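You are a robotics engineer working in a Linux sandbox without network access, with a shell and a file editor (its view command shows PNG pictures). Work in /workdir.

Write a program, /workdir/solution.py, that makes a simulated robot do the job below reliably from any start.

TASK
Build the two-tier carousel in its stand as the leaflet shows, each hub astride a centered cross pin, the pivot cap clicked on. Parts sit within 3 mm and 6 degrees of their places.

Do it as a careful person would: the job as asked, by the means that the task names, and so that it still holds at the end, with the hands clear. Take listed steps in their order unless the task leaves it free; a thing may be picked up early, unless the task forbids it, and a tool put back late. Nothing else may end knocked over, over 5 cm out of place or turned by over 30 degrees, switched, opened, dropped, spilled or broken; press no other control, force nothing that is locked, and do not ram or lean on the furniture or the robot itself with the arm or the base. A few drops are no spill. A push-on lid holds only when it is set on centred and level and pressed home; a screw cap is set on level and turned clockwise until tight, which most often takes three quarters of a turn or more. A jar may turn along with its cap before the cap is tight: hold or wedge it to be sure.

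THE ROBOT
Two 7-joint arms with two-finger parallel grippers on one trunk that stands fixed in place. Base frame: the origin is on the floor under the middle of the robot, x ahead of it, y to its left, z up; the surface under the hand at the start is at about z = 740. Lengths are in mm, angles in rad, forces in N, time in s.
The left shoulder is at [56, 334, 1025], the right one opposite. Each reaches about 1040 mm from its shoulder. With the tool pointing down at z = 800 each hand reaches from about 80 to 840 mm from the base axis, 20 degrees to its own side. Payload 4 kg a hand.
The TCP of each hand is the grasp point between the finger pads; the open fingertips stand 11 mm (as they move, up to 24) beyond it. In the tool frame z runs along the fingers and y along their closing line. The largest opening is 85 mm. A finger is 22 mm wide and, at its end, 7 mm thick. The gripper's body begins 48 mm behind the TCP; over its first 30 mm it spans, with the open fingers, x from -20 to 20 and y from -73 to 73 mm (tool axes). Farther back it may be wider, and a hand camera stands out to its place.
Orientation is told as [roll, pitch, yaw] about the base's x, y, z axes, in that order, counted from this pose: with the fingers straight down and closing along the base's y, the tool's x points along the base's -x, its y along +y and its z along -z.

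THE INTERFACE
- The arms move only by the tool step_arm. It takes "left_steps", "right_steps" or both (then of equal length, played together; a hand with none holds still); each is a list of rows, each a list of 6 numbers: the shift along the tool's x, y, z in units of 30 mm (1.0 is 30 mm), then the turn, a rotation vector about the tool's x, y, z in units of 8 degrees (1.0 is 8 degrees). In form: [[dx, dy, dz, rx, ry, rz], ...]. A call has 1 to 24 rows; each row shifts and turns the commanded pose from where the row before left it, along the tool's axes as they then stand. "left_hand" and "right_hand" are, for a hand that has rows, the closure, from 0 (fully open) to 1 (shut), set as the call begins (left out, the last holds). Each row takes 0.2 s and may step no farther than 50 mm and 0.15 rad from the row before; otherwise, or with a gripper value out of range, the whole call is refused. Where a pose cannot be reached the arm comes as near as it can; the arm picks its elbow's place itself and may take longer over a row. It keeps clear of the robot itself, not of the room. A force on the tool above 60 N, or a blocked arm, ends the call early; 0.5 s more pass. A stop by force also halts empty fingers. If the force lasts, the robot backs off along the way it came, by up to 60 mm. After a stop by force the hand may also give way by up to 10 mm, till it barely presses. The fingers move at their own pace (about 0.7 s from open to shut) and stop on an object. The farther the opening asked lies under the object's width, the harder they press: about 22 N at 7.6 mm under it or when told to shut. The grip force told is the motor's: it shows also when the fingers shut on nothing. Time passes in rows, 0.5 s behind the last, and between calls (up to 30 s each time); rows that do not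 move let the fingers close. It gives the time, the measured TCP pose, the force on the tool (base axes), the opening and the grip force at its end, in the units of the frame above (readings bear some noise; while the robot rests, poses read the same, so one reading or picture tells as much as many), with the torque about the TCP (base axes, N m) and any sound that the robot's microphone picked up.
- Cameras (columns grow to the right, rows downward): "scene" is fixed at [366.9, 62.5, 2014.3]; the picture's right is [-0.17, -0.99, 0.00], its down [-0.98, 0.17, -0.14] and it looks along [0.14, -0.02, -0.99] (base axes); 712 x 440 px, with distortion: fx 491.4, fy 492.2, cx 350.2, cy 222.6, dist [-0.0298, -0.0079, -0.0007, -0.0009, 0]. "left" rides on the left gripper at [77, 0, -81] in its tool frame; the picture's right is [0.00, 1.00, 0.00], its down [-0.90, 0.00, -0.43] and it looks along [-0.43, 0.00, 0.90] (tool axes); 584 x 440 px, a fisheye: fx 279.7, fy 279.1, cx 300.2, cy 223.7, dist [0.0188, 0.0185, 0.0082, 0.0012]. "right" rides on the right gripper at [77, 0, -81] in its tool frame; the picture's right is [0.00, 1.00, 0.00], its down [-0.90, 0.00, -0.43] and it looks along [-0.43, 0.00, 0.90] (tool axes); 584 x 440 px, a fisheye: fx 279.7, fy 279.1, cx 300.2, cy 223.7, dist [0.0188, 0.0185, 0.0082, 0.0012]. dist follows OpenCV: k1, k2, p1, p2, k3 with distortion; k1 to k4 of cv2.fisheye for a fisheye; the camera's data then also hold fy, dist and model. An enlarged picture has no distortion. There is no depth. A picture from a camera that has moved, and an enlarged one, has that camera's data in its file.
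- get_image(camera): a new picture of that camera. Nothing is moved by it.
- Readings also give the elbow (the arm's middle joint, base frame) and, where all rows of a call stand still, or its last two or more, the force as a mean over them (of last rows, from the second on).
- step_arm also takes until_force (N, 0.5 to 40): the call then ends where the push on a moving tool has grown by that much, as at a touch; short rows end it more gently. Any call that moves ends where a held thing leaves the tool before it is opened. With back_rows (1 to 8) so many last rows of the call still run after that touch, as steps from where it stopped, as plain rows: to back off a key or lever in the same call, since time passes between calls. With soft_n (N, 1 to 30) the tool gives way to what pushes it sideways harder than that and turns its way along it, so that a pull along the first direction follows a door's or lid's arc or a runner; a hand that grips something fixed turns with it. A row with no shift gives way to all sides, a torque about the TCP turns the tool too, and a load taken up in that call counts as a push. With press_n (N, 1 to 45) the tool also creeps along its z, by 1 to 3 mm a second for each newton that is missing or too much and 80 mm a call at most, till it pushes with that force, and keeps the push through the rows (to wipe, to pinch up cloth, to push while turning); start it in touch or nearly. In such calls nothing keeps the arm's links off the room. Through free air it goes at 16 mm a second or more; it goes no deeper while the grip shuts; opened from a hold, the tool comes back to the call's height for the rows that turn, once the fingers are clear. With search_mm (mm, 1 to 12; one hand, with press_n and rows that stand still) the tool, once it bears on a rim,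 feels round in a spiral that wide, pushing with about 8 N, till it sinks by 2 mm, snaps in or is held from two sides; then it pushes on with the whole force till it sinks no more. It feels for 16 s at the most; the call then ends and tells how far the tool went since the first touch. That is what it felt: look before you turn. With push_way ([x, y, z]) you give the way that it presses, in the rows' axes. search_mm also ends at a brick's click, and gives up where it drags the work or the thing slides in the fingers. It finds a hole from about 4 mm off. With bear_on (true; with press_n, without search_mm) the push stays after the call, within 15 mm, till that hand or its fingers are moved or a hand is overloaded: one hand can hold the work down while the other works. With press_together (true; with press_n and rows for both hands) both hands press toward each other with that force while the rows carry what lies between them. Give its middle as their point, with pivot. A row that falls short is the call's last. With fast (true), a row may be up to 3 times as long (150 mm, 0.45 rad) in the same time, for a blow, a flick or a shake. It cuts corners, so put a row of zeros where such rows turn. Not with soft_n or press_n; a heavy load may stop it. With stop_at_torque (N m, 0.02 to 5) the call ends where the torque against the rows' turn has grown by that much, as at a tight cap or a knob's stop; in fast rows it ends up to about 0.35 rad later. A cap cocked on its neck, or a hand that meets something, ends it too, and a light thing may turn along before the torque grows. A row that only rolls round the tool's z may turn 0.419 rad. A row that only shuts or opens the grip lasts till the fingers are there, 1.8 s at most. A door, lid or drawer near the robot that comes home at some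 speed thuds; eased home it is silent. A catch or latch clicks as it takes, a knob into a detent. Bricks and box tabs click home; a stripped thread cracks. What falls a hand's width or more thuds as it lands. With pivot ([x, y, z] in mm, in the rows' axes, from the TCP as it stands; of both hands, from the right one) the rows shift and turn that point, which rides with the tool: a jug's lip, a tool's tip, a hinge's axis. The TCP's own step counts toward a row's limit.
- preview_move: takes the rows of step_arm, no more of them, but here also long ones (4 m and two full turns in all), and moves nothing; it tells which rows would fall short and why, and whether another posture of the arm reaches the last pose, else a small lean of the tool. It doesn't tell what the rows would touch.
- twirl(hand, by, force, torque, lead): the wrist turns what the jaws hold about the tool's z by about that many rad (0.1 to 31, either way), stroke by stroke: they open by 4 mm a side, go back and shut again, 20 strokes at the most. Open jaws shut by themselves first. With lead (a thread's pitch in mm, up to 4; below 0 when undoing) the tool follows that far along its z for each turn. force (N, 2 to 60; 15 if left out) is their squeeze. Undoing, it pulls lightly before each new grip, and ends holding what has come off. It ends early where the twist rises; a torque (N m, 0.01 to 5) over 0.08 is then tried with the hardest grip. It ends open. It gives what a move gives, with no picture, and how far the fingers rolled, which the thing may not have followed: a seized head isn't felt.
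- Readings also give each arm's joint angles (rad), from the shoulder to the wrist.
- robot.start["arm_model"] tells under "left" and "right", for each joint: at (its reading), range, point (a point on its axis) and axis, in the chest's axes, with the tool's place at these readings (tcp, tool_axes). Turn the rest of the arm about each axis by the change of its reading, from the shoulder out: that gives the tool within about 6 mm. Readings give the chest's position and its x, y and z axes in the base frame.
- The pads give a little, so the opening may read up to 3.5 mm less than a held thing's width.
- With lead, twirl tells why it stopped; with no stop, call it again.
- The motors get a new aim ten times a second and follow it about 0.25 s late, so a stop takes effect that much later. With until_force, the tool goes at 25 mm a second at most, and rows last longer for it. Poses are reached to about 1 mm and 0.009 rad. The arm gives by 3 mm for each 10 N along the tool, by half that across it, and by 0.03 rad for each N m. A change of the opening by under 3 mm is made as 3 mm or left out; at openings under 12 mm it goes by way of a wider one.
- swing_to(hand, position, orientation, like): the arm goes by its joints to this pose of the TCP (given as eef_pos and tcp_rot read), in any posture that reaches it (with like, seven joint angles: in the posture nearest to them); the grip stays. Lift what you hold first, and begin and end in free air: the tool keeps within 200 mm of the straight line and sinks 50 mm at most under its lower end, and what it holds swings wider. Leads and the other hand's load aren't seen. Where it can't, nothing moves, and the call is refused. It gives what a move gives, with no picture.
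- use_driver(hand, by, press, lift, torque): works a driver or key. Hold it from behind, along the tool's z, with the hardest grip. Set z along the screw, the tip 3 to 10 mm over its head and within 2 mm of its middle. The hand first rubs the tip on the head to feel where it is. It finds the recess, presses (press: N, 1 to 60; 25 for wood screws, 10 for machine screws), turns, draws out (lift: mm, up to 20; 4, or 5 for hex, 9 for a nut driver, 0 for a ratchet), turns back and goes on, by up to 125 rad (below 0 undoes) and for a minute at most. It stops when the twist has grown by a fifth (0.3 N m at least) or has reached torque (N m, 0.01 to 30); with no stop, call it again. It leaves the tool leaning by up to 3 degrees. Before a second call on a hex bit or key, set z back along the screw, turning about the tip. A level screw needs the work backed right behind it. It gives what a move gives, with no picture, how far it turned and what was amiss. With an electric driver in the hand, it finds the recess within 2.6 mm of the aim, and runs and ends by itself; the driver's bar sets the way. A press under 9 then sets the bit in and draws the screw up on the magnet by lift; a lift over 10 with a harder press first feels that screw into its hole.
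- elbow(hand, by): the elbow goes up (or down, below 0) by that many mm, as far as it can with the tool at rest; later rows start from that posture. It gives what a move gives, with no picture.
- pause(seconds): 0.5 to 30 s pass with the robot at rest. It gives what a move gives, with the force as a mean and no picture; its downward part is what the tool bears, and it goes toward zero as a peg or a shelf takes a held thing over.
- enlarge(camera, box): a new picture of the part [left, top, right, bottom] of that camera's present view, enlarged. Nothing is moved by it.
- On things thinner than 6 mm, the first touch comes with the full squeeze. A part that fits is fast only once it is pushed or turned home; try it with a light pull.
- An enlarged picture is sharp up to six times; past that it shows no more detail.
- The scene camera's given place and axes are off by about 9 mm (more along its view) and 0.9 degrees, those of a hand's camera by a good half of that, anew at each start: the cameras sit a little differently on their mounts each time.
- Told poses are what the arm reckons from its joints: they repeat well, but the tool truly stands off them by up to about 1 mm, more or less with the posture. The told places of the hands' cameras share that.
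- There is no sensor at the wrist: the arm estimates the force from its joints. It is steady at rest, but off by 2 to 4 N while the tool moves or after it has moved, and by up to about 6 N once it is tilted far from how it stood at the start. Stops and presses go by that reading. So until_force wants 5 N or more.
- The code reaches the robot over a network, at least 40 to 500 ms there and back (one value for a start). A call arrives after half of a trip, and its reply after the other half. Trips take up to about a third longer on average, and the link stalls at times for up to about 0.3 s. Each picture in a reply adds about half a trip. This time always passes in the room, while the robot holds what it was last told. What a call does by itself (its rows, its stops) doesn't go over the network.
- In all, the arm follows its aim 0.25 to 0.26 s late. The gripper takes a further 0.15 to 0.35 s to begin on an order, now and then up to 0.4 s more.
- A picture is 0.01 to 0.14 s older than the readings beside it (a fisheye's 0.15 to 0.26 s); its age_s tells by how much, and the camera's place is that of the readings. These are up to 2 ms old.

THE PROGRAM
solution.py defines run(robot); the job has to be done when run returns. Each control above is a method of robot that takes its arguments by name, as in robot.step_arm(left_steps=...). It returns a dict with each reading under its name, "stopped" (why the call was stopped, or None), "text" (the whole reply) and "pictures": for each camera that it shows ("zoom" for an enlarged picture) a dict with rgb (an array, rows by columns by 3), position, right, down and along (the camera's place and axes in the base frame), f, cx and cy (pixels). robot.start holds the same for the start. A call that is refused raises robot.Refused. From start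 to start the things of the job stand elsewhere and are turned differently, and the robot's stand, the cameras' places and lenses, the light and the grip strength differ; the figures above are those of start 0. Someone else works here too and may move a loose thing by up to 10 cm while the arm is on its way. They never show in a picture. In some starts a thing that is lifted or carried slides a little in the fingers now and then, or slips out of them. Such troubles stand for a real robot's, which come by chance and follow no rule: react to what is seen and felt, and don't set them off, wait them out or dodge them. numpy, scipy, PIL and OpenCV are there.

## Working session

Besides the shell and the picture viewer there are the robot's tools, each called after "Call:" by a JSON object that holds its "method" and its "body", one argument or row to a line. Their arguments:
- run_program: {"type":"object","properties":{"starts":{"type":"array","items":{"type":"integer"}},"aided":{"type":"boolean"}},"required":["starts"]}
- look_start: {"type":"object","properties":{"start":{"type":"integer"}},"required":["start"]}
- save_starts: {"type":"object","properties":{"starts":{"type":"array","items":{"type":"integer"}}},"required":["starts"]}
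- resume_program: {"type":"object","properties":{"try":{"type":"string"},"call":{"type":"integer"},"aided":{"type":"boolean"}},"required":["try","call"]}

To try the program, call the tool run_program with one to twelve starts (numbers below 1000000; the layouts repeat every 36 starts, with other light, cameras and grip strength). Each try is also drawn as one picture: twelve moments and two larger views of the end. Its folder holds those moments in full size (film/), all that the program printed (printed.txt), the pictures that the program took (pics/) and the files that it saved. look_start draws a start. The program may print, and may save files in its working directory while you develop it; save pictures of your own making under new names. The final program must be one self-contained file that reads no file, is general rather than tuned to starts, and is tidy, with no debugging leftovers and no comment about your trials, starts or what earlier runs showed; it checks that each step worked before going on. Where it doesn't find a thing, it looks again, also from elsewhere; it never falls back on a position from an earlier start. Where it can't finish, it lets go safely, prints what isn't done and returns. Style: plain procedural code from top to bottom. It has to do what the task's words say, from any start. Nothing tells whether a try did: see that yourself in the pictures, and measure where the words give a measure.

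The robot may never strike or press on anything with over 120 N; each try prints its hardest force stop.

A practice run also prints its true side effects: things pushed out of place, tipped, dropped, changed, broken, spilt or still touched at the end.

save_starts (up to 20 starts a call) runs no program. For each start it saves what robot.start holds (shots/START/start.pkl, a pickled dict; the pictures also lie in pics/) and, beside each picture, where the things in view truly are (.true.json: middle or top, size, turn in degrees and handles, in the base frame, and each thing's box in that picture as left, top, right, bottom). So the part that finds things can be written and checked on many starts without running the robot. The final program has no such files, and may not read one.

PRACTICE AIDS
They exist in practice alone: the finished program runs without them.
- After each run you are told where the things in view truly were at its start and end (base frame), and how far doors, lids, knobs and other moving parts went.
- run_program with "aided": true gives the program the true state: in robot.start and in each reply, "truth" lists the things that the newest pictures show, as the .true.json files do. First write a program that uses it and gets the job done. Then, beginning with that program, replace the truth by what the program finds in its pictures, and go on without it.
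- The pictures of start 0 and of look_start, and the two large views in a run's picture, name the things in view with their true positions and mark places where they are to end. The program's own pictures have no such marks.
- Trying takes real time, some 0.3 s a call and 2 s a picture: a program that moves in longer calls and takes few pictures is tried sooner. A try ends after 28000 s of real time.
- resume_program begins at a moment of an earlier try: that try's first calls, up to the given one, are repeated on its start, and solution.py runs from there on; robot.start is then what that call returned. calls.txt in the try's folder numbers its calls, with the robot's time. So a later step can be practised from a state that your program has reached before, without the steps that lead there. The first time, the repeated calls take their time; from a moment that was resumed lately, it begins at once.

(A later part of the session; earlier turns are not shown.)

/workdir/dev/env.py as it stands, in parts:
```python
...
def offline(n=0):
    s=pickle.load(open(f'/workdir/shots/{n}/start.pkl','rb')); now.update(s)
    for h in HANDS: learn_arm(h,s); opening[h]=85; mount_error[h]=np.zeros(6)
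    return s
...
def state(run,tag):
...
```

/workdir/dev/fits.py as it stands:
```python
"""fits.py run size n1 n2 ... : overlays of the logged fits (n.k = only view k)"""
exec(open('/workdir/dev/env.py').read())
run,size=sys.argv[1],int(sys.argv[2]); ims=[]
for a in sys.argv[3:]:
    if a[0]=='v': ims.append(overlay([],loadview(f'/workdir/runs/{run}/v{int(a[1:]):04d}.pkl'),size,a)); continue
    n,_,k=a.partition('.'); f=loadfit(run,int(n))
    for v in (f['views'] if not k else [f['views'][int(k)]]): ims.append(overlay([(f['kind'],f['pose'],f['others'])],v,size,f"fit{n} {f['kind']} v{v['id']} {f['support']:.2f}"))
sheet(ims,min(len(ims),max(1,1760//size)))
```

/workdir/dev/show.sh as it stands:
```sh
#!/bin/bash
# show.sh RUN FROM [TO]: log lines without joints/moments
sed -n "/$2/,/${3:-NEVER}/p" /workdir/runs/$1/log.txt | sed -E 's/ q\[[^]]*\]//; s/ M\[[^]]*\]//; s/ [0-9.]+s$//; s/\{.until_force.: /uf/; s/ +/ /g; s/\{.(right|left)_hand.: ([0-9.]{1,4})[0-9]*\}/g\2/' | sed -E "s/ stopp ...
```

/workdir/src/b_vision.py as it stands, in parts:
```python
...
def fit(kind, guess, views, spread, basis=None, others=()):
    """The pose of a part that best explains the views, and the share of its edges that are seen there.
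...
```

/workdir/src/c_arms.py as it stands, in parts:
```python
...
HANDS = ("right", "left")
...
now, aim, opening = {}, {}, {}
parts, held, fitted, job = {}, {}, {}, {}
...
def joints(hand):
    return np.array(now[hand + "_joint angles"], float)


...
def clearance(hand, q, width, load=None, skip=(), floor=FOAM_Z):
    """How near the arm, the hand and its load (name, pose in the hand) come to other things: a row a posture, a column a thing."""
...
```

Call:
{"method": "run_program", "body": {
  "starts": [1,3,4,6,7,9,10,11]
}}

```text
start 1: the program ran to its end; ended at 1525 s after 1056 calls; force stops 0; side effects: none; picture: runs/019_start1/film.png
truly, at the start (base frame, mm): carousel stand middle [489.0, -49.0, 768.0], turned 60.0 degrees; carousel pole middle [777.0, -365.0, 781.0], turned 0.0 degrees; cross pin middle [669.0, -543.0, 775.0], turned -90.0 degrees; tray hub middle [692.0, -248.0, 778.0], turned -90.0 degrees; carousel tray middle [420.0, 308.0, 753.0], turned -146.0 degrees; tray partition middle [714.0, 335.0, 771.0], turned 1.0 degrees; tray partition middle [715.0, 299.0, 771.0], turned 1.0 degrees; tray partition middle [716.0, 263.0, 771.0], turned 1.0 degrees; tray partition middle [716.0, 227.0, 771.0], turned 1.0 degrees; retaining collar middle [693.0, -395.0, 769.0], turned -90.0 degrees; cross pin middle [709.0, -543.0, 775.0], turned -90.0 degrees; tray hub middle [692.0, -321.0, 778.0], turned -90.0 degrees; carousel tray middle [430.0, -444.0, 753.0], turned 125.0 degrees; tray partition middle [717.0, 191.0, 771.0], turned 1.0 degrees; tray partition middle [718.0, 155.0, 771.0], turned 1.0 degrees; tray partition middle [719.0, 119.0, 771.0], turned 1.0 degrees
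truly, at the end (base frame, mm): carousel stand middle [492.0, -44.0, 768.0], turned 60.0 degrees; carousel pole middle [492.0, -43.0, 913.0], turned 60.0 degrees; cross pin middle [491.0, -45.0, 835.0], turned 60.0 degrees; tray hub middle [492.0, -43.0, 849.0], turned 150.0 degrees; carousel tray middle [492.0, -43.0, 860.0], turned -120.0 degrees; tray partition middle [452.0, -113.0, 876.0], turned -120.0 degrees; tray partition middle [531.0, 25.0, 876.0], turned -120.0 degrees; tray partition middle [561.0, -83.0, 877.0], turned -30.0 degrees; tray partition middle [421.0, -3.0, 876.0], turned -30.0 degrees; retaining collar middle [693.0, -395.0, 769.0], turned -90.0 degrees; cross pin middle [709.0, -543.0, 775.0], turned -90.0 degrees; tray hub middle [692.0, -321.0, 778.0], turned -90.0 degrees; carousel tray middle [430.0, -444.0, 753.0], turned 125.0 degrees; tray partition middle [717.0, 191.0, 771.0], turned 1.0 degrees; tray partition middle [718.0, 155.0, 771.0], turned 1.0 degrees; tray partition middle [719.0, 119.0, 771.0], turned 1.0 degrees
Trouble: the partition 1 is not seen in the hand.
Trouble: there is no free way for the right arm.
Trouble: there is no free way for the right arm.
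Trouble: there is no free way for the right arm.
Trouble: there is no free way for the right arm.
Trouble: there is no free way for the right arm.
Trouble: there is no free way for the right arm.
Trouble: there is no free way for the right arm.
Trouble: there is no free way for the right arm.
Trouble: there is no free way for the right arm.
Trouble: the partition 4 is not seen in the hand.
Trouble: the partition 4 slipped out of the fingers.
Trouble: neither hand can take the partition 4 to its place.
Trouble: no partition is to be found.
Trouble: no partition is to be found.
Trouble: the partition 4 is not where it was.
Trouble: the partition 4 is not where it was.
Trouble: the partition 4 is not where it was.
Trouble: the partition 4 is not where it was.
Trouble: neither hand can take the partition 4 to its place.
Stopped: the partition 4 could not be fitted. Not done: partition 4, collar 1, pin 2, hub 2, tray 2, partition 5, partition 6, partition 7, partition 8, collar 2, cap, the cap's click.

start 3: the program ran to its end; ended at 1458 s after 1107 calls; force stops 0; side effects: none; picture: runs/019_start3/film.png
truly, at the start (base frame, mm): carousel stand middle [470.0, -72.0, 768.0], turned -153.0 degrees; carousel pole middle [836.0, -303.0, 781.0], turned -1.0 degrees; cross pin middle [722.0, -478.0, 775.0], turned -91.0 degrees; tray hub middle [754.0, -184.0, 778.0], turned -91.0 degrees; carousel tray middle [489.0, 381.0, 753.0], turned -100.0 degrees; tray partition middle [765.0, 386.0, 771.0], turned 0.0 degrees; tray partition middle [765.0, 350.0, 771.0], turned 0.0 degrees; tray partition middle [765.0, 314.0, 771.0], turned 0.0 degrees; tray partition middle [765.0, 278.0, 771.0], turned 0.0 degrees; retaining collar middle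 [751.0, -331.0, 769.0], turned -91.0 degrees; cross pin middle [762.0, -479.0, 775.0], turned -91.0 degrees; tray hub middle [752.0, -257.0, 778.0], turned -91.0 degrees; carousel tray middle [496.0, -409.0, 753.0], turned 27.0 degrees; tray partition middle [765.0, 242.0, 771.0], turned 0.0 degrees; tray partition middle [765.0, 206.0, 771.0], turned 0.0 degrees; tray partition middle [765.0, 170.0, 771.0], turned 0.0 degrees
truly, at the end (base frame, mm): carousel stand middle [471.0, -72.0, 768.0], turned -153.0 degrees; carousel pole middle [471.0, -72.0, 913.0], turned 27.0 degrees; cross pin middle [472.0, -71.0, 835.0], turned -152.0 degrees; tray hub middle [471.0, -71.0, 849.0], turned -63.0 degrees; carousel tray middle [471.0, -71.0, 860.0], turned 27.0 degrees; tray partition middle [401.0, -107.0, 876.0], turned 27.0 degrees; tray partition middle [542.0, -34.0, 876.0], turned -153.0 degrees; tray partition middle [507.0, -141.0, 877.0], turned -63.0 degrees; tray partition middle [435.0, -1.0, 876.0], turned -63.0 degrees; retaining collar middle [471.0, -71.0, 910.0], turned -58.0 degrees; cross pin middle [470.0, -72.0, 975.0], turned 28.0 degrees; tray hub middle [471.0, -72.0, 989.0], turned -62.0 degrees; carousel tray middle [472.0, -72.0, 1000.0], turned 28.0 degrees; tray partition middle [402.0, -109.0, 1016.0], turned 28.0 degrees; tray partition middle [542.0, -35.0, 1016.0], turned 28.0 degrees; tray partition middle [509.0, -142.0, 1015.0], turned -62.0 degrees
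Trouble: there is no free way for the left arm.
The carousel is built.

start 4: the program ran to its end; ended at 223 s after 152 calls; force stops 0; side effects: none; picture: runs/019_start4/film.png
truly, at the start (base frame, mm): carousel stand middle [505.0, -86.0, 768.0], turned 102.0 degrees; carousel pole middle [827.0, -340.0, 781.0], turned 3.0 degrees; cross pin middle [726.0, -523.0, 775.0], turned -87.0 degrees; tray hub middle [737.0, -227.0, 778.0], turned -87.0 degrees; carousel tray middle [495.0, 320.0, 753.0], turned -174.0 degrees; tray partition middle [765.0, 386.0, 771.0], turned 0.0 degrees; tray partition middle [765.0, 350.0, 771.0], turned 0.0 degrees; tray partition middle [765.0, 314.0, 771.0], turned 0.0 degrees; tray partition middle [765.0, 278.0, 771.0], turned 0.0 degrees; retaining collar middle [744.0, -374.0, 769.0], turned -87.0 degrees; cross pin middle [766.0, -521.0, 775.0], turned -87.0 degrees; tray hub middle [740.0, -300.0, 778.0], turned -87.0 degrees; carousel tray middle [493.0, -420.0, 753.0], turned 160.0 degrees; tray partition middle [765.0, 242.0, 771.0], turned 0.0 degrees; tray partition middle [765.0, 206.0, 771.0], turned 0.0 degrees; tray partition middle [765.0, 170.0, 771.0], turned 0.0 degrees
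truly, at the end (base frame, mm): carousel stand middle [505.0, -86.0, 768.0], turned 102.0 degrees; carousel pole middle [827.0, -340.0, 781.0], turned 3.0 degrees; cross pin middle [726.0, -523.0, 775.0], turned -87.0 degrees; tray hub middle [737.0, -227.0, 778.0], turned -87.0 degrees; carousel tray middle [495.0, 320.0, 753.0], turned -174.0 degrees; tray partition middle [765.0, 386.0, 771.0], turned 0.0 degrees; tray partition middle [765.0, 350.0, 771.0], turned 0.0 degrees; tray partition middle [765.0, 314.0, 771.0], turned 0.0 degrees; tray partition middle [765.0, 278.0, 771.0], turned 0.0 degrees; retaining collar middle [744.0, -374.0, 769.0], turned -87.0 degrees; cross pin middle [766.0, -521.0, 775.0], turned -87.0 degrees; tray hub middle [740.0, -300.0, 778.0], turned -87.0 degrees; carousel tray middle [493.0, -420.0, 753.0], turned 160.0 degrees; tray partition middle [765.0, 242.0, 771.0], turned 0.0 degrees; tray partition middle [765.0, 206.0, 771.0], turned 0.0 degrees; tray partition middle [765.0, 170.0, 771.0], turned 0.0 degrees
Trouble: neither hand can take the pole to its place.
Trouble: neither hand can take the pole to its place.
Trouble: neither hand can take the pole to its place.
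Trouble: neither hand can take the pole to its place.
Trouble: neither hand can take the pole to its place.
Trouble: neither hand can take the pole to its place.
Trouble: neither hand can take the pole to its place.
Trouble: neither hand can take the pole to its place.
Trouble: neither hand can take the pole to its place.
Trouble: neither hand can take the pole to its place.
Trouble: neither hand can take the pole to its place.
Trouble: neither hand can take the pole to its place.
Stopped: the pole could not be fitted. Not done: pole, pin 1, hub 1, tray 1, partition 1, partition 2, partition 3, partition 4, collar 1, pin 2, hub 2, tray 2, partition 5, partition 6, partition 7, partition 8, collar 2, cap, the cap's click.

start 6: the program ran to its end; ended at 1202 s after 812 calls; force stops 0; side effects: none; picture: runs/019_start6/film.png
truly, at the start (base frame, mm): carousel stand middle [517.0, 8.0, 768.0], turned 121.0 degrees; carousel pole middle [842.0, -210.0, 781.0], turned 0.0 degrees; cross pin middle [733.0, -388.0, 775.0], turned -90.0 degrees; tray hub middle [757.0, -93.0, 778.0], turned -90.0 degrees; carousel tray middle [510.0, 456.0, 753.0], turned 79.0 degrees; tray partition middle [775.0, 484.0, 771.0], turned 0.0 degrees; tray partition middle [775.0, 448.0, 771.0], turned 0.0 degrees; tray partition middle [775.0, 412.0, 771.0], turned 0.0 degrees; tray partition middle [775.0, 376.0, 771.0], turned 0.0 degrees; retaining collar middle [757.0, -240.0, 769.0], turned -90.0 degrees; cross pin middle [773.0, -388.0, 775.0], turned -90.0 degrees; tray hub middle [757.0, -166.0, 778.0], turned -90.0 degrees; carousel tray middle [504.0, -367.0, 753.0], turned 172.0 degrees; tray partition middle [775.0, 340.0, 771.0], turned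 0.0 degrees; tray partition middle [775.0, 304.0, 771.0], turned 0.0 degrees; tray partition middle [775.0, 268.0, 771.0], turned 0.0 degrees
truly, at the end (base frame, mm): carousel stand middle [517.0, 8.0, 768.0], turned 121.0 degrees; carousel pole middle [517.0, 8.0, 913.0], turned 32.0 degrees; cross pin middle [518.0, 9.0, 835.0], turned 33.0 degrees; tray hub middle [518.0, 8.0, 849.0], turned -57.0 degrees; carousel tray middle [518.0, 8.0, 860.0], turned -147.0 degrees; tray partition middle [774.0, 485.0, 771.0], turned 0.0 degrees; tray partition middle [775.0, 448.0, 771.0], turned 0.0 degrees; tray partition middle [775.0, 412.0, 771.0], turned 0.0 degrees; tray partition middle [775.0, 376.0, 771.0], turned 0.0 degrees; retaining collar middle [757.0, -240.0, 769.0], turned -90.0 degrees; cross pin middle [773.0, -388.0, 775.0], turned -90.0 degrees; tray hub middle [757.0, -166.0, 778.0], turned -90.0 degrees; carousel tray middle [504.0, -367.0, 753.0], turned 172.0 degrees; tray partition middle [775.0, 340.0, 771.0], turned 0.0 degrees; tray partition middle [775.0, 304.0, 771.0], turned 0.0 degrees; tray partition middle [775.0, 268.0, 771.0], turned 0.0 degrees
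Trouble: the partition 1 is not seen in the hand.
Trouble: the partition 1 is not seen in the hand.
Trouble: the partition 1 is not seen in the hand.
Trouble: the partition 1 is not seen in the hand.
Trouble: the partition 1 is not seen in the hand.
Trouble: the partition 1 is not seen in the hand.
Trouble: the partition 1 is not seen in the hand.
Trouble: the partition 1 is not seen in the hand.
Trouble: the partition 1 is not seen in the hand.
Trouble: the partition 1 is not seen in the hand.
Trouble: the partition 1 is not seen in the hand.
Stopped: the partition 1 could not be fitted. Not done: partition 1, partition 2, partition 3, partition 4, collar 1, pin 2, hub 2, tray 2, partition 5, partition 6, partition 7, partition 8, collar 2, cap, the cap's click.

start 7: the program ran to its end; ended at 740 s after 493 calls; force stops 0; side effects: none; picture: runs/019_start7/film.png
truly, at the start (base frame, mm): carousel stand middle [414.0, -157.0, 768.0], turned 81.0 degrees; carousel pole middle [780.0, -404.0, 781.0], turned -2.0 degrees; cross pin middle [664.0, -577.0, 775.0], turned -92.0 degrees; tray hub middle [700.0, -283.0, 778.0], turned -92.0 degrees; carousel tray middle [439.0, 162.0, 753.0], turned 165.0 degrees; tray partition middle [733.0, 285.0, 771.0], turned -5.0 degrees; tray partition middle [730.0, 249.0, 771.0], turned -5.0 degrees; tray partition middle [727.0, 213.0, 771.0], turned -5.0 degrees; tray partition middle [724.0, 178.0, 771.0], turned -5.0 degrees; retaining collar middle [694.0, -430.0, 769.0], turned -92.0 degrees; cross pin middle [704.0, -579.0, 775.0], turned -92.0 degrees; tray hub middle [697.0, -356.0, 778.0], turned -92.0 degrees; carousel tray middle [462.0, -492.0, 753.0], turned -101.0 degrees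; tray partition middle [721.0, 142.0, 771.0], turned -5.0 degrees; tray partition middle [718.0, 106.0, 771.0], turned -5.0 degrees; tray partition middle [716.0, 70.0, 771.0], turned -5.0 degrees
truly, at the end (base frame, mm): carousel stand middle [416.0, -158.0, 768.0], turned 81.0 degrees; carousel pole middle [416.0, -158.0, 913.0], turned -9.0 degrees; tray hub middle [416.0, -157.0, 849.0], turned -97.0 degrees; carousel tray middle [417.0, -157.0, 860.0], turned 173.0 degrees; tray partition middle [427.0, -78.0, 874.0], turned 83.0 degrees; tray partition middle [730.0, 249.0, 771.0], turned -5.0 degrees; tray partition middle [727.0, 213.0, 771.0], turned -5.0 degrees; tray partition middle [724.0, 178.0, 771.0], turned -5.0 degrees; retaining collar middle [694.0, -430.0, 769.0], turned -92.0 degrees; cross pin middle [704.0, -579.0, 775.0], turned -92.0 degrees; tray hub middle [697.0, -356.0, 778.0], turned -92.0 degrees; carousel tray middle [462.0, -492.0, 753.0], turned -101.0 degrees; tray partition middle [721.0, 142.0, 771.0], turned -5.0 degrees; tray partition middle [718.0, 106.0, 771.0], turned -5.0 degrees; tray partition middle [716.0, 70.0, 771.0], turned -5.0 degrees; tray partition middle [713.0, 34.0, 771.0], turned -5.0 degrees
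Trouble: there is no free way for the right arm.
Trouble: there is no free way for the right arm.
Trouble: there is no free way for the right arm.
Trouble: there is no free way for the right arm.
Trouble: there is no free way for the right arm.
Trouble: the partition 2 is not seen in the hand.
Trouble: there is no free way for the right arm.
Trouble: there is no free way for the right arm.
Trouble: there is no free way for the right arm.
Trouble: there is no free way for the right arm.
Trouble: there is no free way for the right arm.
Trouble: there is no free way for the right arm.
Trouble: there is no free way for the right arm.
Trouble: there is no free way for the right arm.
Trouble: there is no free way for the right arm.
Trouble: there is no free way for the right arm.
Trouble: there is no free way for the right arm.
Stopped: the partition 2 could not be fitted. Not done: partition 2, partition 3, partition 4, collar 1, pin 2, hub 2, tray 2, partition 5, partition 6, partition 7, partition 8, collar 2, cap, the cap's click.

start 9: the program ran to its end; ended at 816 s after 544 calls; force stops 0; side effects: none; picture: runs/019_start9/film.png
truly, at the start (base frame, mm): carousel stand middle [344.0, -154.0, 768.0], turned -124.0 degrees; carousel pole middle [671.0, -442.0, 781.0], turned 0.0 degrees; cross pin middle [560.0, -620.0, 775.0], turned -90.0 degrees; tray hub middle [586.0, -325.0, 778.0], turned -90.0 degrees; carousel tray middle [366.0, 251.0, 753.0], turned 176.0 degrees; tray partition middle [625.0, 283.0, 771.0], turned -3.0 degrees; tray partition middle [624.0, 247.0, 771.0], turned -3.0 degrees; tray partition middle [622.0, 211.0, 771.0], turned -3.0 degrees; tray partition middle [621.0, 175.0, 771.0], turned -3.0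 degrees; retaining collar middle [586.0, -472.0, 769.0], turned -90.0 degrees; cross pin middle [600.0, -620.0, 775.0], turned -90.0 degrees; tray hub middle [586.0, -398.0, 778.0], turned -90.0 degrees; carousel tray middle [325.0, -563.0, 753.0], turned 156.0 degrees; tray partition middle [619.0, 139.0, 771.0], turned -3.0 degrees; tray partition middle [617.0, 103.0, 771.0], turned -3.0 degrees; tray partition middle [616.0, 67.0, 771.0], turned -3.0 degrees
truly, at the end (base frame, mm): carousel stand middle [344.0, -154.0, 768.0], turned -124.0 degrees; carousel pole middle [344.0, -154.0, 913.0], turned -123.0 degrees; cross pin middle [558.0, -620.0, 777.0], turned -84.0 degrees; tray hub middle [586.0, -325.0, 778.0], turned -90.0 degrees; carousel tray middle [366.0, 251.0, 753.0], turned 176.0 degrees; tray partition middle [625.0, 283.0, 771.0], turned -3.0 degrees; tray partition middle [624.0, 247.0, 771.0], turned -3.0 degrees; tray partition middle [622.0, 211.0, 771.0], turned -3.0 degrees; tray partition middle [621.0, 175.0, 771.0], turned -3.0 degrees; retaining collar middle [586.0, -472.0, 769.0], turned -90.0 degrees; cross pin middle [600.0, -620.0, 775.0], turned -90.0 degrees; tray hub middle [586.0, -398.0, 778.0], turned -90.0 degrees; carousel tray middle [325.0, -563.0, 753.0], turned 156.0 degrees; tray partition middle [619.0, 139.0, 771.0], turned -3.0 degrees; tray partition middle [617.0, 103.0, 771.0], turned -3.0 degrees; tray partition middle [616.0, 67.0, 771.0], turned -3.0 degrees
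Trouble: the pin 1 slipped out of the fingers.
Trouble: the pin 1 is no longer under the fingers.
Trouble: the pin 1 is not where it was.
Trouble: neither hand can take the pin 1 to its place.
Trouble: neither hand can take the pin 1 to its place.
Trouble: neither hand can take the pin 1 to its place.
Trouble: the pin 1 is no longer under the fingers.
Trouble: neither hand can take the pin 1 to its place.
Trouble: no pin is to be found.
Trouble: no pin is to be found.
Trouble: neither hand can take the pin 1 to its place.
Trouble: the pin 1 is not where it was.
Stopped: the pin 1 could not be fitted. Not done: pin 1, hub 1, tray 1, partition 1, partition 2, partition 3, partition 4, collar 1, pin 2, hub 2, tray 2, partition 5, partition 6, partition 7, partition 8, collar 2, cap, the cap's click.

start 10: the program ran to its end; ended at 588 s after 443 calls; force stops 0; side effects: none; picture: runs/019_start10/film.png
truly, at the start (base frame, mm): carousel stand middle [508.0, -75.0, 768.0], turned 68.0 degrees; carousel pole middle [825.0, -312.0, 781.0], turned 0.0 degrees; cross pin middle [715.0, -490.0, 775.0], turned -90.0 degrees; tray hub middle [740.0, -195.0, 778.0], turned -90.0 degrees; carousel tray middle [491.0, 281.0, 753.0], turned 0.0 degrees; tray partition middle [784.0, 382.0, 771.0], turned -5.0 degrees; tray partition middle [781.0, 346.0, 771.0], turned -5.0 degrees; tray partition middle [778.0, 310.0, 771.0], turned -5.0 degrees; tray partition middle [774.0, 274.0, 771.0], turned -5.0 degrees; retaining collar middle [740.0, -342.0, 769.0], turned -90.0 degrees; cross pin middle [755.0, -490.0, 775.0], turned -90.0 degrees; tray hub middle [740.0, -268.0, 778.0], turned -90.0 degrees; carousel tray middle [494.0, -466.0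, 753.0], turned 68.0 degrees; tray partition middle [771.0, 238.0, 771.0], turned -5.0 degrees; tray partition middle [768.0, 202.0, 771.0], turned -5.0 degrees; tray partition middle [765.0, 167.0, 771.0], turned -5.0 degrees
truly, at the end (base frame, mm): carousel stand middle [509.0, -75.0, 768.0], turned 68.0 degrees; carousel pole middle [509.0, -75.0, 913.0], turned 158.0 degrees; tray hub middle [510.0, -76.0, 849.0], turned -112.0 degrees; carousel tray middle [510.0, -76.0, 860.0], turned -22.0 degrees; tray partition middle [437.0, -46.0, 876.0], turned -22.0 degrees; tray partition middle [781.0, 346.0, 771.0], turned -5.0 degrees; tray partition middle [778.0, 310.0, 771.0], turned -5.0 degrees; tray partition middle [774.0, 274.0, 771.0], turned -5.0 degrees; retaining collar middle [740.0, -342.0, 769.0], turned -90.0 degrees; cross pin middle [755.0, -490.0, 775.0], turned -90.0 degrees; tray hub middle [740.0, -268.0, 778.0], turned -90.0 degrees; carousel tray middle [494.0, -466.0, 753.0], turned 68.0 degrees; tray partition middle [771.0, 238.0, 771.0], turned -5.0 degrees; tray partition middle [768.0, 202.0, 771.0], turned -5.0 degrees; tray partition middle [765.0, 167.0, 771.0], turned -5.0 degrees; tray partition middle [761.0, 131.0, 771.0], turned -5.0 degrees
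Trouble: neither hand can take the partition 2 to its place.
Trouble: neither hand can take the partition 2 to its place.
Trouble: neither hand can take the partition 2 to its place.
Trouble: neither hand can take the partition 2 to its place.
Trouble: neither hand can take the partition 2 to its place.
Trouble: neither hand can take the partition 2 to its place.
Trouble: neither hand can take the partition 2 to its place.
Trouble: neither hand can take the partition 2 to its place.
Trouble: neither hand can take the partition 2 to its place.
Trouble: neither hand can take the partition 2 to its place.
Trouble: neither hand can take the partition 2 to its place.
Trouble: neither hand can take the partition 2 to its place.
Stopped: the partition 2 could not be fitted. Not done: partition 2, partition 3, partition 4, collar 1, pin 2, hub 2, tray 2, partition 5, partition 6, partition 7, partition 8, collar 2, cap, the cap's click.

start 11: the program ran to its end; ended at 1863 s after 1200 calls; force stops 0; side effects: none; picture: runs/019_start11/film.png
truly, at the start (base frame, mm): carousel stand middle [477.0, -11.0, 768.0], turned -19.0 degrees; carousel pole middle [788.0, -320.0, 781.0], turned -2.0 degrees; cross pin middle [673.0, -494.0, 775.0], turned -92.0 degrees; tray hub middle [706.0, -200.0, 778.0], turned -92.0 degrees; carousel tray middle [415.0, 324.0, 753.0], turned -160.0 degrees; tray partition middle [747.0, 383.0, 771.0], turned -7.0 degrees; tray partition middle [742.0, 348.0, 771.0], turned -7.0 degrees; tray partition middle [737.0, 312.0, 771.0], turned -7.0 degrees; tray partition middle [733.0, 276.0, 771.0], turned -7.0 degrees; retaining collar middle [702.0, -347.0, 769.0], turned -92.0 degrees; cross pin middle [713.0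, -495.0, 775.0], turned -92.0 degrees; tray hub middle [704.0, -273.0, 778.0], turned -92.0 degrees; carousel tray middle [444.0, -404.0, 753.0], turned -159.0 degrees; tray partition middle [728.0, 240.0, 771.0], turned -7.0 degrees; tray partition middle [724.0, 205.0, 771.0], turned -7.0 degrees; tray partition middle [719.0, 169.0, 771.0], turned -7.0 degrees
truly, at the end (base frame, mm): carousel stand middle [477.0, -11.0, 768.0], turned -19.0 degrees; carousel pole middle [477.0, -11.0, 913.0], turned 71.0 degrees; cross pin middle [478.0, -10.0, 835.0], turned 70.0 degrees; tray hub middle [477.0, -12.0, 849.0], turned 160.0 degrees; carousel tray middle [477.0, -12.0, 860.0], turned -110.0 degrees; tray partition middle [402.0, 15.0, 877.0], turned -20.0 degrees; tray partition middle [553.0, -39.0, 876.0], turned -20.0 degrees; tray partition middle [451.0, -86.0, 876.0], turned -110.0 degrees; tray partition middle [504.0, 62.0, 876.0], turned -110.0 degrees; retaining collar middle [477.0, -11.0, 910.0], turned -69.0 degrees; cross pin middle [477.0, -10.0, 975.0], turned 70.0 degrees; tray hub middle [477.0, -11.0, 989.0], turned -20.0 degrees; carousel tray middle [478.0, -11.0, 1000.0], turned 160.0 degrees; tray partition middle [505.0, 63.0, 1016.0], turned -110.0 degrees; tray partition middle [451.0, -86.0, 1016.0], turned -110.0 degrees; tray partition middle [404.0, 16.0, 1017.0], turned -20.0 degrees
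Trouble: the partition 3 is not seen in the hand.
Trouble: there is no free way for the right arm.
Trouble: the partition 4 is not seen in the hand.
Trouble: the partition 6 is not seen in the hand.
The carousel is built.
```

```bash
cd /workdir; grep -h WITNESS runs/019_*/log.txt; for s in 1 3 6 7 9 10 11; do echo "== $s: catches $(grep -c 'as much as was asked;' runs/019_start$s/log.txt)"; grep -h RESULT runs/019_start$s/log.txt | awk '{printf "%s%s:%s ", substr($2,1,3), ($3 ~ /^[0-9]$/ ? $3:""), ($3 ~ /^[0-9]$/ ? $4:$3)}'; echo; done; grep -h -e "^ *pole \[" -e REFOUND runs/019_start4/log.txt runs/018_start4/log.txt | head -4; dev/show.sh 019_start1 "===== partition 4" "TROUBLE in fetch" | tail -42 | cut -c1-150
```

```text
WITNESS pin 1 [ 0.   -0.68  0.4  -0.01  0.    0.  ]
WITNESS partition 1 [-0.53  0.   -0.1   0.   -0.17 -0.  ]
WITNESS partition 3 [-0.57  0.   -0.15 -0.    0.04 -0.  ]
WITNESS pin 1 [ 0.    0.32  1.02 -0.55 -0.    0.  ]
WITNESS partition 1 [ 0.5  -0.    0.4  -0.   -0.16  0.  ]
WITNESS pin 1 [-0.   -0.01 -0.08 -0.04  0.   -0.  ]
WITNESS partition 1 [ 0.18 -0.    0.37 -0.    0.18  0.  ]
WITNESS partition 3 [ 0.28 -0.    0.22 -0.   -0.11  0.  ]
WITNESS partition 3 [ 0.13 -0.   -0.78 -0.    0.24  0.  ]
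WITNESS partition 6 [ 1.74  0.   -0.3   0.    0.23  0.  ]
WITNESS partition 6 [-0.2   0.    0.99  0.    0.    0.  ]
WITNESS pin 1 [ 0.  0.  0.  0.  0. -0.]
WITNESS partition 1 [ 0.22  0.01  0.48  0.   -0.37 -0.  ]
WITNESS partition 3 [ 0.41  0.   -0.56  0.    0.09 -0.  ]
WITNESS partition 6 [0.44 0.   0.38 0.   0.15 0.  ]
WITNESS pin 1 [-0.    0.7  -0.3  -0.45  0.    0.  ]
WITNESS partition 1 [ 0.97 -0.   -0.39 -0.   -0.26  0.  ]
WITNESS partition 1 [-0.12 -0.    0.35 -0.   -0.04  0.  ]
WITNESS partition 1 [-0.08 -0.   -0.38 -0.    0.05  0.  ]
WITNESS partition 1 [ 0.16 -0.   -1.11 -0.   -0.01  0.  ]
WITNESS partition 1 [-0.74 -0.    0.67 -0.   -0.22  0.  ]
WITNESS partition 1 [-0.05 -0.   -0.92 -0.   -0.11  0.  ]
WITNESS partition 1 [ 0.32 -0.   -0.58 -0.   -0.01  0.  ]
WITNESS partition 1 [-0.43 -0.   -0.1  -0.    0.03  0.  ]
WITNESS partition 1 [-0.49 -0.    0.02 -0.   -0.02  0.  ]
WITNESS partition 1 [-0.38 -0.   -0.14 -0.   -0.03  0.  ]
WITNESS partition 1 [-0.6  -0.   -0.34 -0.    0.07 -0.  ]
WITNESS pin 1 [-0.  0.  0. -0. -0. -0.]
WITNESS partition 1 [-0.37  0.    0.23 -0.    0.1   0.  ]
== 1: catches 0
pol:0.18 pin1:22.66 pin1:1.45 hub1:0.33 tra1:0.49 par1:0.59 par2:0.51 par3:0.69 par4:3.82 par4:4.49 
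== 3: catches 0
pol:0.44 pin1:21.75 pin1:0.54 hub1:0.47 tra1:0.63 par1:0.62 par2:0.4 par3:0.22 par4:0.73 col1:0.87 pin2:22.6 pin2:0.51 hub2:0.77 tra2:0.56 par5:0.38 par6:3.42 par6:2.01 par7:1.58 par8:0.58 col2:0.52 cap:0.61 
== 6: catches 0
pol:0.9 pin1:22.15 pin1:0.34 hub1:0.61 tra1:0.28 par1:2.93 
== 7: catches 0
pol:2.01 pin1:22.45 pin1:0.72 hub1:0.42 tra1:0.85 par1:0.4 
== 9: catches 1
pol:0.45 
== 10: catches 1
pol:0.61 pin1:23.08 pin1:0.5 hub1:0.7 tra1:0.52 par1:0.87 
== 11: catches 1
pol:1.11 pin1:23.26 pin1:0.89 hub1:0.94 tra1:0.56 par1:1.7 par2:0.85 par3:1.53 par4:0.52 col1:0.49 pin2:22.51 pin2:0.43 hub2:0.4 tra2:0.82 par5:0.36 par6:1.47 par7:0.75 par8:0.44 col2:0.23 cap:0.18 
    pole [ 821.88 -222.96  780.95] rpy [89.99  0.03  2.71]
REFOUND pole [ 821.34 -223.23  781.2 ] rpy [90.07 -0.02  2.77]
REFOUND pole [ 821.37 -223.19  781.3 ] rpy [90.04 -0.01  2.76]
REFOUND pole [ 821.44 -223.18  781.31] rpy [90.09  0.01  2.75]
 #717 t1144 step_ l n10 uf8} p[416.6, -0.1, 910.7] F[2.2, -2.3, 1.0] w20.8 
 #718 t1145 step_ l n2 uf8} p[418.8, -1.7, 905.4] F[1.8, -1.7, -1.5] w20.8 
 #720 t1148 step_ l n1 g1.0 p[418.8, -1.6, 905.4] F[1.8, -1.5, -1.4] w4.8 
>> feed left
 #721 t1149 step_ l n3 uf7} p[418.0, -1.2, 910.0] F[1.8, 0.4, -1.0] w4.8 
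 fit150 partition INHAND v[723] s=0.42 d=[ 0. 0.07 -0. -0. -0. -0. ] [-9.78 0.07 31.9 ] rpy [-180. -28.65 0.01]
 fit151 tray v[723] s=0.51 d=[-0.01 0.64 0.15 -0.13 0.04 0.09] [492.34 -43.81 846.77] rpy [ -0.82 -0.03 -119.79]
 #724 t1152 step_ l n1 g0.75 p[418.2, -1.6, 909.5] F[1.8, 1.2, -0.6] w20.8 
>> misfit left partition 4
 #725 t1155 step_ l n10 uf10} p[397.8, 10.7, 953.8] F[2.3, -0.6, -1.3] w20.8 
 #726 t1156 step_ l n2 p[383.0, -15.7, 953.6] F[2.8, 0.0, 0.0] w20.8 
 #729 t1159 step_ l n3 p[412.9, 36.8, 953.8] F[1.7, -1.7, -0.3] w20.8 
 #732 t1162 step_ l n2 p[397.7, 10.2, 954.0] F[4.2, -0.5, -1.2] w20.8 
 fit152 tray v[728, 731] s=0.48 d=[ 0.05 -0.6 -0.11 0.47 0.07 0.13] [491.79 -43.56 846.66] rpy [ -0.35 0.04 -119.67]
 fit153 partition v[728, 731] s=0.65 d=[ 0.26 -0.11 -4.42 -0.66 0.63 -0.35] [422.89 -4.75 871.45] rpy [ -0.69 0.89 -30. ]
 fit154 partition v[728, 731] s=0.46 d=[ -5.3 1.93 -11.47 -0.98 -0.03 -0.16] [419.34 -0.11 886.71] rpy [ -0.93 0.32 -29.82]
RESULT partition 4 4.49 [ 0.17 -0.36 -4.49 -0.73 0.55 -0.33]
>> regrasp left partition 4
 #733 t1165 step_ l n10 uf8} p[414.9, 0.7, 909.5] F[3.0, -1.5, 2.0] w20.8 
 #734 t1166 step_ l n2 uf8} p[416.9, -0.9, 905.0] F[1.7, -0.1, 1.0] w20.8 
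 #736 t1168 step_ l n1 p[417.6, -1.4, 903.6] F[1.2, -0.3, 0.9] w20.8 
 #738 t1171 step_ l n1 g1.0 p[417.6, -1.3, 903.8] F[1.1, -0.1, 0.8] w4.8 
>> feed left
 #739 t1172 step_ l n3 uf7} p[417.4, -1.6, 907.9] F[2.0, 0.0, -1.5] w4.8 
 fit155 partition INHAND v[741] s=0.30 d=[-0. 0.11 0. -0. 0. -0.03] [-9.58 0.11 31.63] rpy [179.99 -28.65 0.03]
TROUBLE in feed the partition 4 is not seen in the hand
SNAPSHOT trouble10 call 741
>> recover partition 4
>> withdraw left
 #742 t1176 SLIP in step_arm the partition 4 slipped out of the fingers [423.84 -4.76 908.39] rpy [ 0.1 0.52 -29.77] stopped in row 7 (left hand): the
TROUBLE in withdraw the partition 4 slipped out of the fingers
SNAPSHOT trouble11 call 742
>> recover partition 4
>> refind_stand
 #743 t1180 swing l n0 p[300.2, 520.1, 1080.2] F[1.2, -0.9, -1.8] w0.0 
 #744 t1184 swing r n0 p[491.7, -99.0, 1121.2] F[-0.3, -0.7, 1.3] w50.4 
>> refind partition 4
 #747 t1188 swing r n0 p[414.6, -13.1, 1104.4] F[0.7, -1.4, 0.8] w50.4 
 #748 t1190 swing r n0 p[423.7, -5.0, 1039.4] F[0.3, -0.5, 1.7] w50.4 
REFOUND partition 4 [556.61 60. 770.94] rpy [-0. 0. 60.42]
>> fetch partition 4
TROUBLE in fetch neither hand can take the partition 4 to its place
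```

```bash
cd /workdir && dev/show.sh 019_start9 "===== pin 1" "SNAPSHOT trouble2" | cut -c1-200 | tail -28; grep -h "SLIP" runs/019_*/log.txt | cut -c1-250;  python3 - <<'EOF'
import re,glob
for f in sorted(glob.glob('/workdir/runs/019_*/log.txt')):
    out=[]
    for l in open(f):
        m=re.match(r'\s+fit(\d+) (\w+) INHAND .* s=([\d.]+) d=\[([^\]]*)\]',l)
        if m:
            d=[float(x) for x in m[4].split()]
            if max(map(abs,d[:3]))>1.8 or max(map(abs,d[3:]))>1.8: out.append(f"{m[1]} {m[2]} {d}")
    print(f[-16:-8],out)
EOF
```

```text
 #164 t272 step_ r n5 uf7} p[561.7, -604.1, 822.2] F[-1.4, 0.0, -0.1] w22.1 
 fit17 pin v[166] s=0.63 d=[ 0.08 0.15 -0.13 -0.03 0. -0.03] [ 561.4 -619.09 775.55] rpy [89.87 0. 0.12]
 #167 t276 step_ r n8 uf8} p[561.2, -603.9, 792.4] F[-0.1, -0.8, 0.6] w22.1 
 fit18 pin v[169] s=0.63 d=[-0. 0.06 -0.14 -0.02 0. -0.03] [ 561.4 -619.03 775.41] rpy [89.85 0. 0.09]
 #170 t279 step_ r n1 g1.0 p[561.2, -604.0, 792.7] F[-0.1, -0.8, 0.7] w5.9 
 #171 t281 SLIP in step_arm the pin 1 slipped out of the fingers [ 560.79 -619.78 799.47] rpy [90. -0.09 0.24] stopped in row 7 (right hand): the held thing left the tool; the commanded pose
TROUBLE in fetch the pin 1 slipped out of the fingers
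SNAPSHOT trouble1 call 171
>> recover pin 1
>> refind pin 1
 #172 t285 swing r n0 p[561.9, -620.0, 1039.7] F[-0.7, -1.2, -0.7] w0.0 
 #176 t290 swing r n0 p[664.1, -479.4, 1035.4] F[-2.3, 1.1, -1.6] w0.0 
 #187 t300 swing r n0 p[400.1, -479.9, 1040.2] F[-1.5, 0.3, -0.2] w0.0 
REFOUND pin 1 [ 559.35 -621.81 775.03] rpy [ 90.01 0. -174.39]
>> fetch pin 1
 #191 t307 swing r n0 p[558.4, -606.4, 846.9] F[-2.0, -1.2, 0.1] w0.0 
 #192 t308 step_ r n1 g0.74 p[558.2, -606.6, 847.1] F[-2.0, -1.2, 0.1] w22.1 
 #193 t310 step_ r n2 p[587.7, -603.7, 846.4] F[-1.8, -1.0, 0.7] w22.1 
 #196 t313 step_ r n3 p[528.3, -609.9, 846.9] F[-0.5, -2.7, -1.5] w22.1 
 #199 t316 step_ r n2 p[557.9, -607.3, 846.7] F[-0.6, -3.7, -0.3] w22.1 
 fit19 pin v[195, 198] s=0.41 d=[ 0.18 2. 0.24 0.03 0. -0.64] [ 559.53 -619.81 775.27] rpy [ 89.98 -0. -175.03]
 #200 t317 step_ r n5 uf7} p[558.6, -604.9, 821.9] F[-1.5, -1.9, 0.1] w22.1 
 fit20 pin v[202] s=0.45 d=[-0.47 -0.08 0.3 0.12 0.01 1.09] [ 559.03 -619.89 775.58] rpy [ 89.87 0. -173.94]
 #203 t322 step_ r n8 uf8} p[558.3, -604.6, 792.2] F[-0.9, -2.0, 0.7] w22.1 
 fit21 pin v[205] s=0.36 d=[-0.04 0.01 -0.06 -0. -0. 0.01] [ 558.99 -619.88 775.52] rpy [ 89.87 0. -173.93]
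 #206 t325 step_ r n3 p[557.4, -604.6, 847.1] F[-1.0, -1.4, 0.0] w22.1 
TROUBLE in fetch the pin 1 is no longer under the fingers
SNAPSHOT trouble2 call 206
  #742 t1176 SLIP in step_arm the partition 4 slipped out of the fingers [423.84  -4.76 908.39] rpy [  0.1    0.52 -29.77] stopped in row 7 (left hand): the held thing left the tool; the commanded pose is now the measured one
  #171 t281 SLIP in step_arm the pin 1 slipped out of the fingers [ 560.79 -619.78  799.47] rpy [90.   -0.09  0.24] stopped in row 7 (right hand): the held thing left the tool; the commanded pose is now the measured one
9_start1 ['4 pole [0.4, -0.06, 0.37, 0.41, 4.5, -1.79]', '46 hub [-0.4, -0.14, -1.98, -0.11, -2.91, -0.07]']
_start10 ['4 pole [0.13, 0.22, 0.04, -0.26, 2.67, 1.14]']
_start11 []
9_start3 []
9_start4 []
9_start6 []
9_start7 ['8 pole [0.45, -0.22, -1.34, -0.01, -0.97, 1.98]']
9_start9 []
```

```bash
cd /workdir && grep -B3 "RESULT partition 6 3.42" runs/019_start3/log.txt | cut -c1-150;  grep -B3 "RESULT partition 1 2.93" runs/019_start6/log.txt | cut -c1-150; python3 dev/fits.py 019_start1 580 153 152.0
```

```text
   fit194 tray v[893, 896] s=0.43 d=[-0.51 -0.29 -0.24  0.25 -0.01 -0.33] [471.84 -72.55 986.48] rpy [  -0.08   -0.34 -151.85] 0.5s
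   fit195 partition v[893, 896] s=0.48 d=[-0.57  0.32 -0.13 -0.    0.07 -0.2 ] [ 542.01  -35.19 1015.84] rpy [ 0.3   0.34 27.98] 0.2s
   fit196 partition v[893, 896] s=0.51 d=[ -1.03   0.15 -18.78  -0.24   0.19   0.13] [ 541.06  -35.4  1018.23] rpy [-0.15  0.54 28.28] 0.2s
RESULT partition 6 3.42 [-1.03  0.15  3.42 -0.24  0.19  0.13]
   fit115 tray v[592, 595] s=0.39 d=[ 0.35 -0.22 -0.15 -0.26  0.1  -0.01] [518.25   7.92 847.07] rpy [ -0.19  -0.29 -57.02] 0.4s
   fit116 partition v[592, 595] s=0.61 d=[ 0.31  0.35 -3.77  0.12 -0.88  0.19] [561.23 -58.6  873.34] rpy [  0.27  -0.59 123.03] 0.2s
   fit117 partition v[592, 595] s=0.33 d=[-8.67  3.56 -1.15 -1.07  1.11 -2.29] [563.21 -67.59 897.38] rpy [ -0.91   1.39 120.69] 0.2s
RESULT partition 1 2.93 [ 0.07  0.25 -2.93  0.08 -0.89  0.05]
```

View /workdir/dev/m.png

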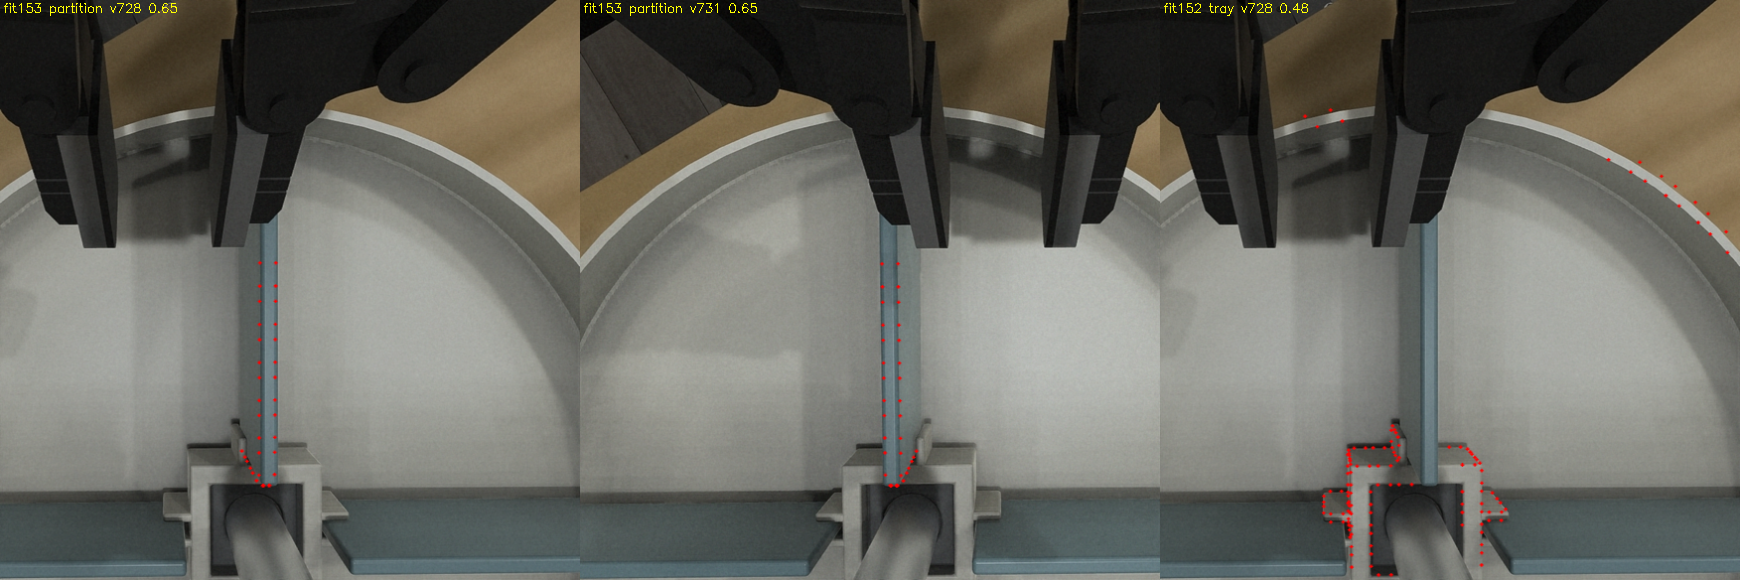

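```bash
cd /workdir
python3 dev/fits.py 019_start9 430 v175 19 21; cat > dev/t2.py <<'EOF'
exec(open('/workdir/dev/env.py').read())
for run,n,tag in (('019_start7',7,'trouble1'),('019_start1',1,'trouble2'),('019_start3',3,'trouble1')):
    offline(n); state(run,tag)
    print(run,[ (h,np.round(aim[h][:3,3]).tolist(),opening[h]) for h in HANDS],list(held))
    for h in HANDS:
        c=clearance(h,joints(h)[None],opening[h],held.get(h))[0]; names=['floor','trunk','leaflet']+list(parts)+['other']
        print('  ',h,joints(h),{names[i]:round(c[i]) for i in np.where(c<30)[0]})
EOF
python3 dev/t2.py; for s in 7 1 3; do grep -m1 -B9 "no free way" runs/019_start$s/log.txt | grep -e ">>" -e TROUBLE -e swing | cut -c1-100; done
```

```text
019_start7 [('right', [300.0, -520.0, 1080.0], 50.0), ('left', [426.0, -78.0, 936.0], 5)] ['left']
   right [-0.71 -0.   -0.04  1.75 -0.    1.4  -0.89] {}
   left [ 0.91  0.65  0.14  1.3  -0.1   1.2  -2.21] {'pole': 15, 'hub 1': 14, 'tray 1': 8}
019_start1 [('right', [327.0, -42.0, 997.0], 50.0), ('left', [450.0, -113.0, 960.0], 5)] ['left']
   right [ 1.22  0.54 -0.36  1.87  0.98  1.55  0.58] {}
   left [ 0.8   0.74 -0.1   1.06  0.08  1.34  1.19] {'pole': 11, 'hub 1': 25, 'tray 1': 17, 'other': 17}
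019_start3 [('right', [300.0, -520.0, 1080.0], 50.0), ('left', [435.0, -88.0, 913.0], 82.0)] []
   right [-0.67 -0.01  0.    1.76  0.    1.39 -0.9 ] {}
   left [1.25 0.77 0.07 1.42 0.74 1.16 1.09] {'hub 1': 28, 'tray 1': 22}
  #357 t492 swing l n0  p[426.5, -77.8, 949.1] F[-0.6, 0.5, -2.2] M[0.01, -0.01, -0.11] w4.9 q[ 0.92
>> witness left
TROUBLE in witness there is no free way for the right arm
>> witness left
  #423 t667 swing r n0  p[327.3, -40.9, 985.1] F[4.2, -3.1, 1.7] M[0.47, 0.53, 0.16] w50.4 q[ 1.22  
TROUBLE in witness there is no free way for the right arm
>> fetch partition 1
TROUBLE in fetch there is no free way for the left arm
```

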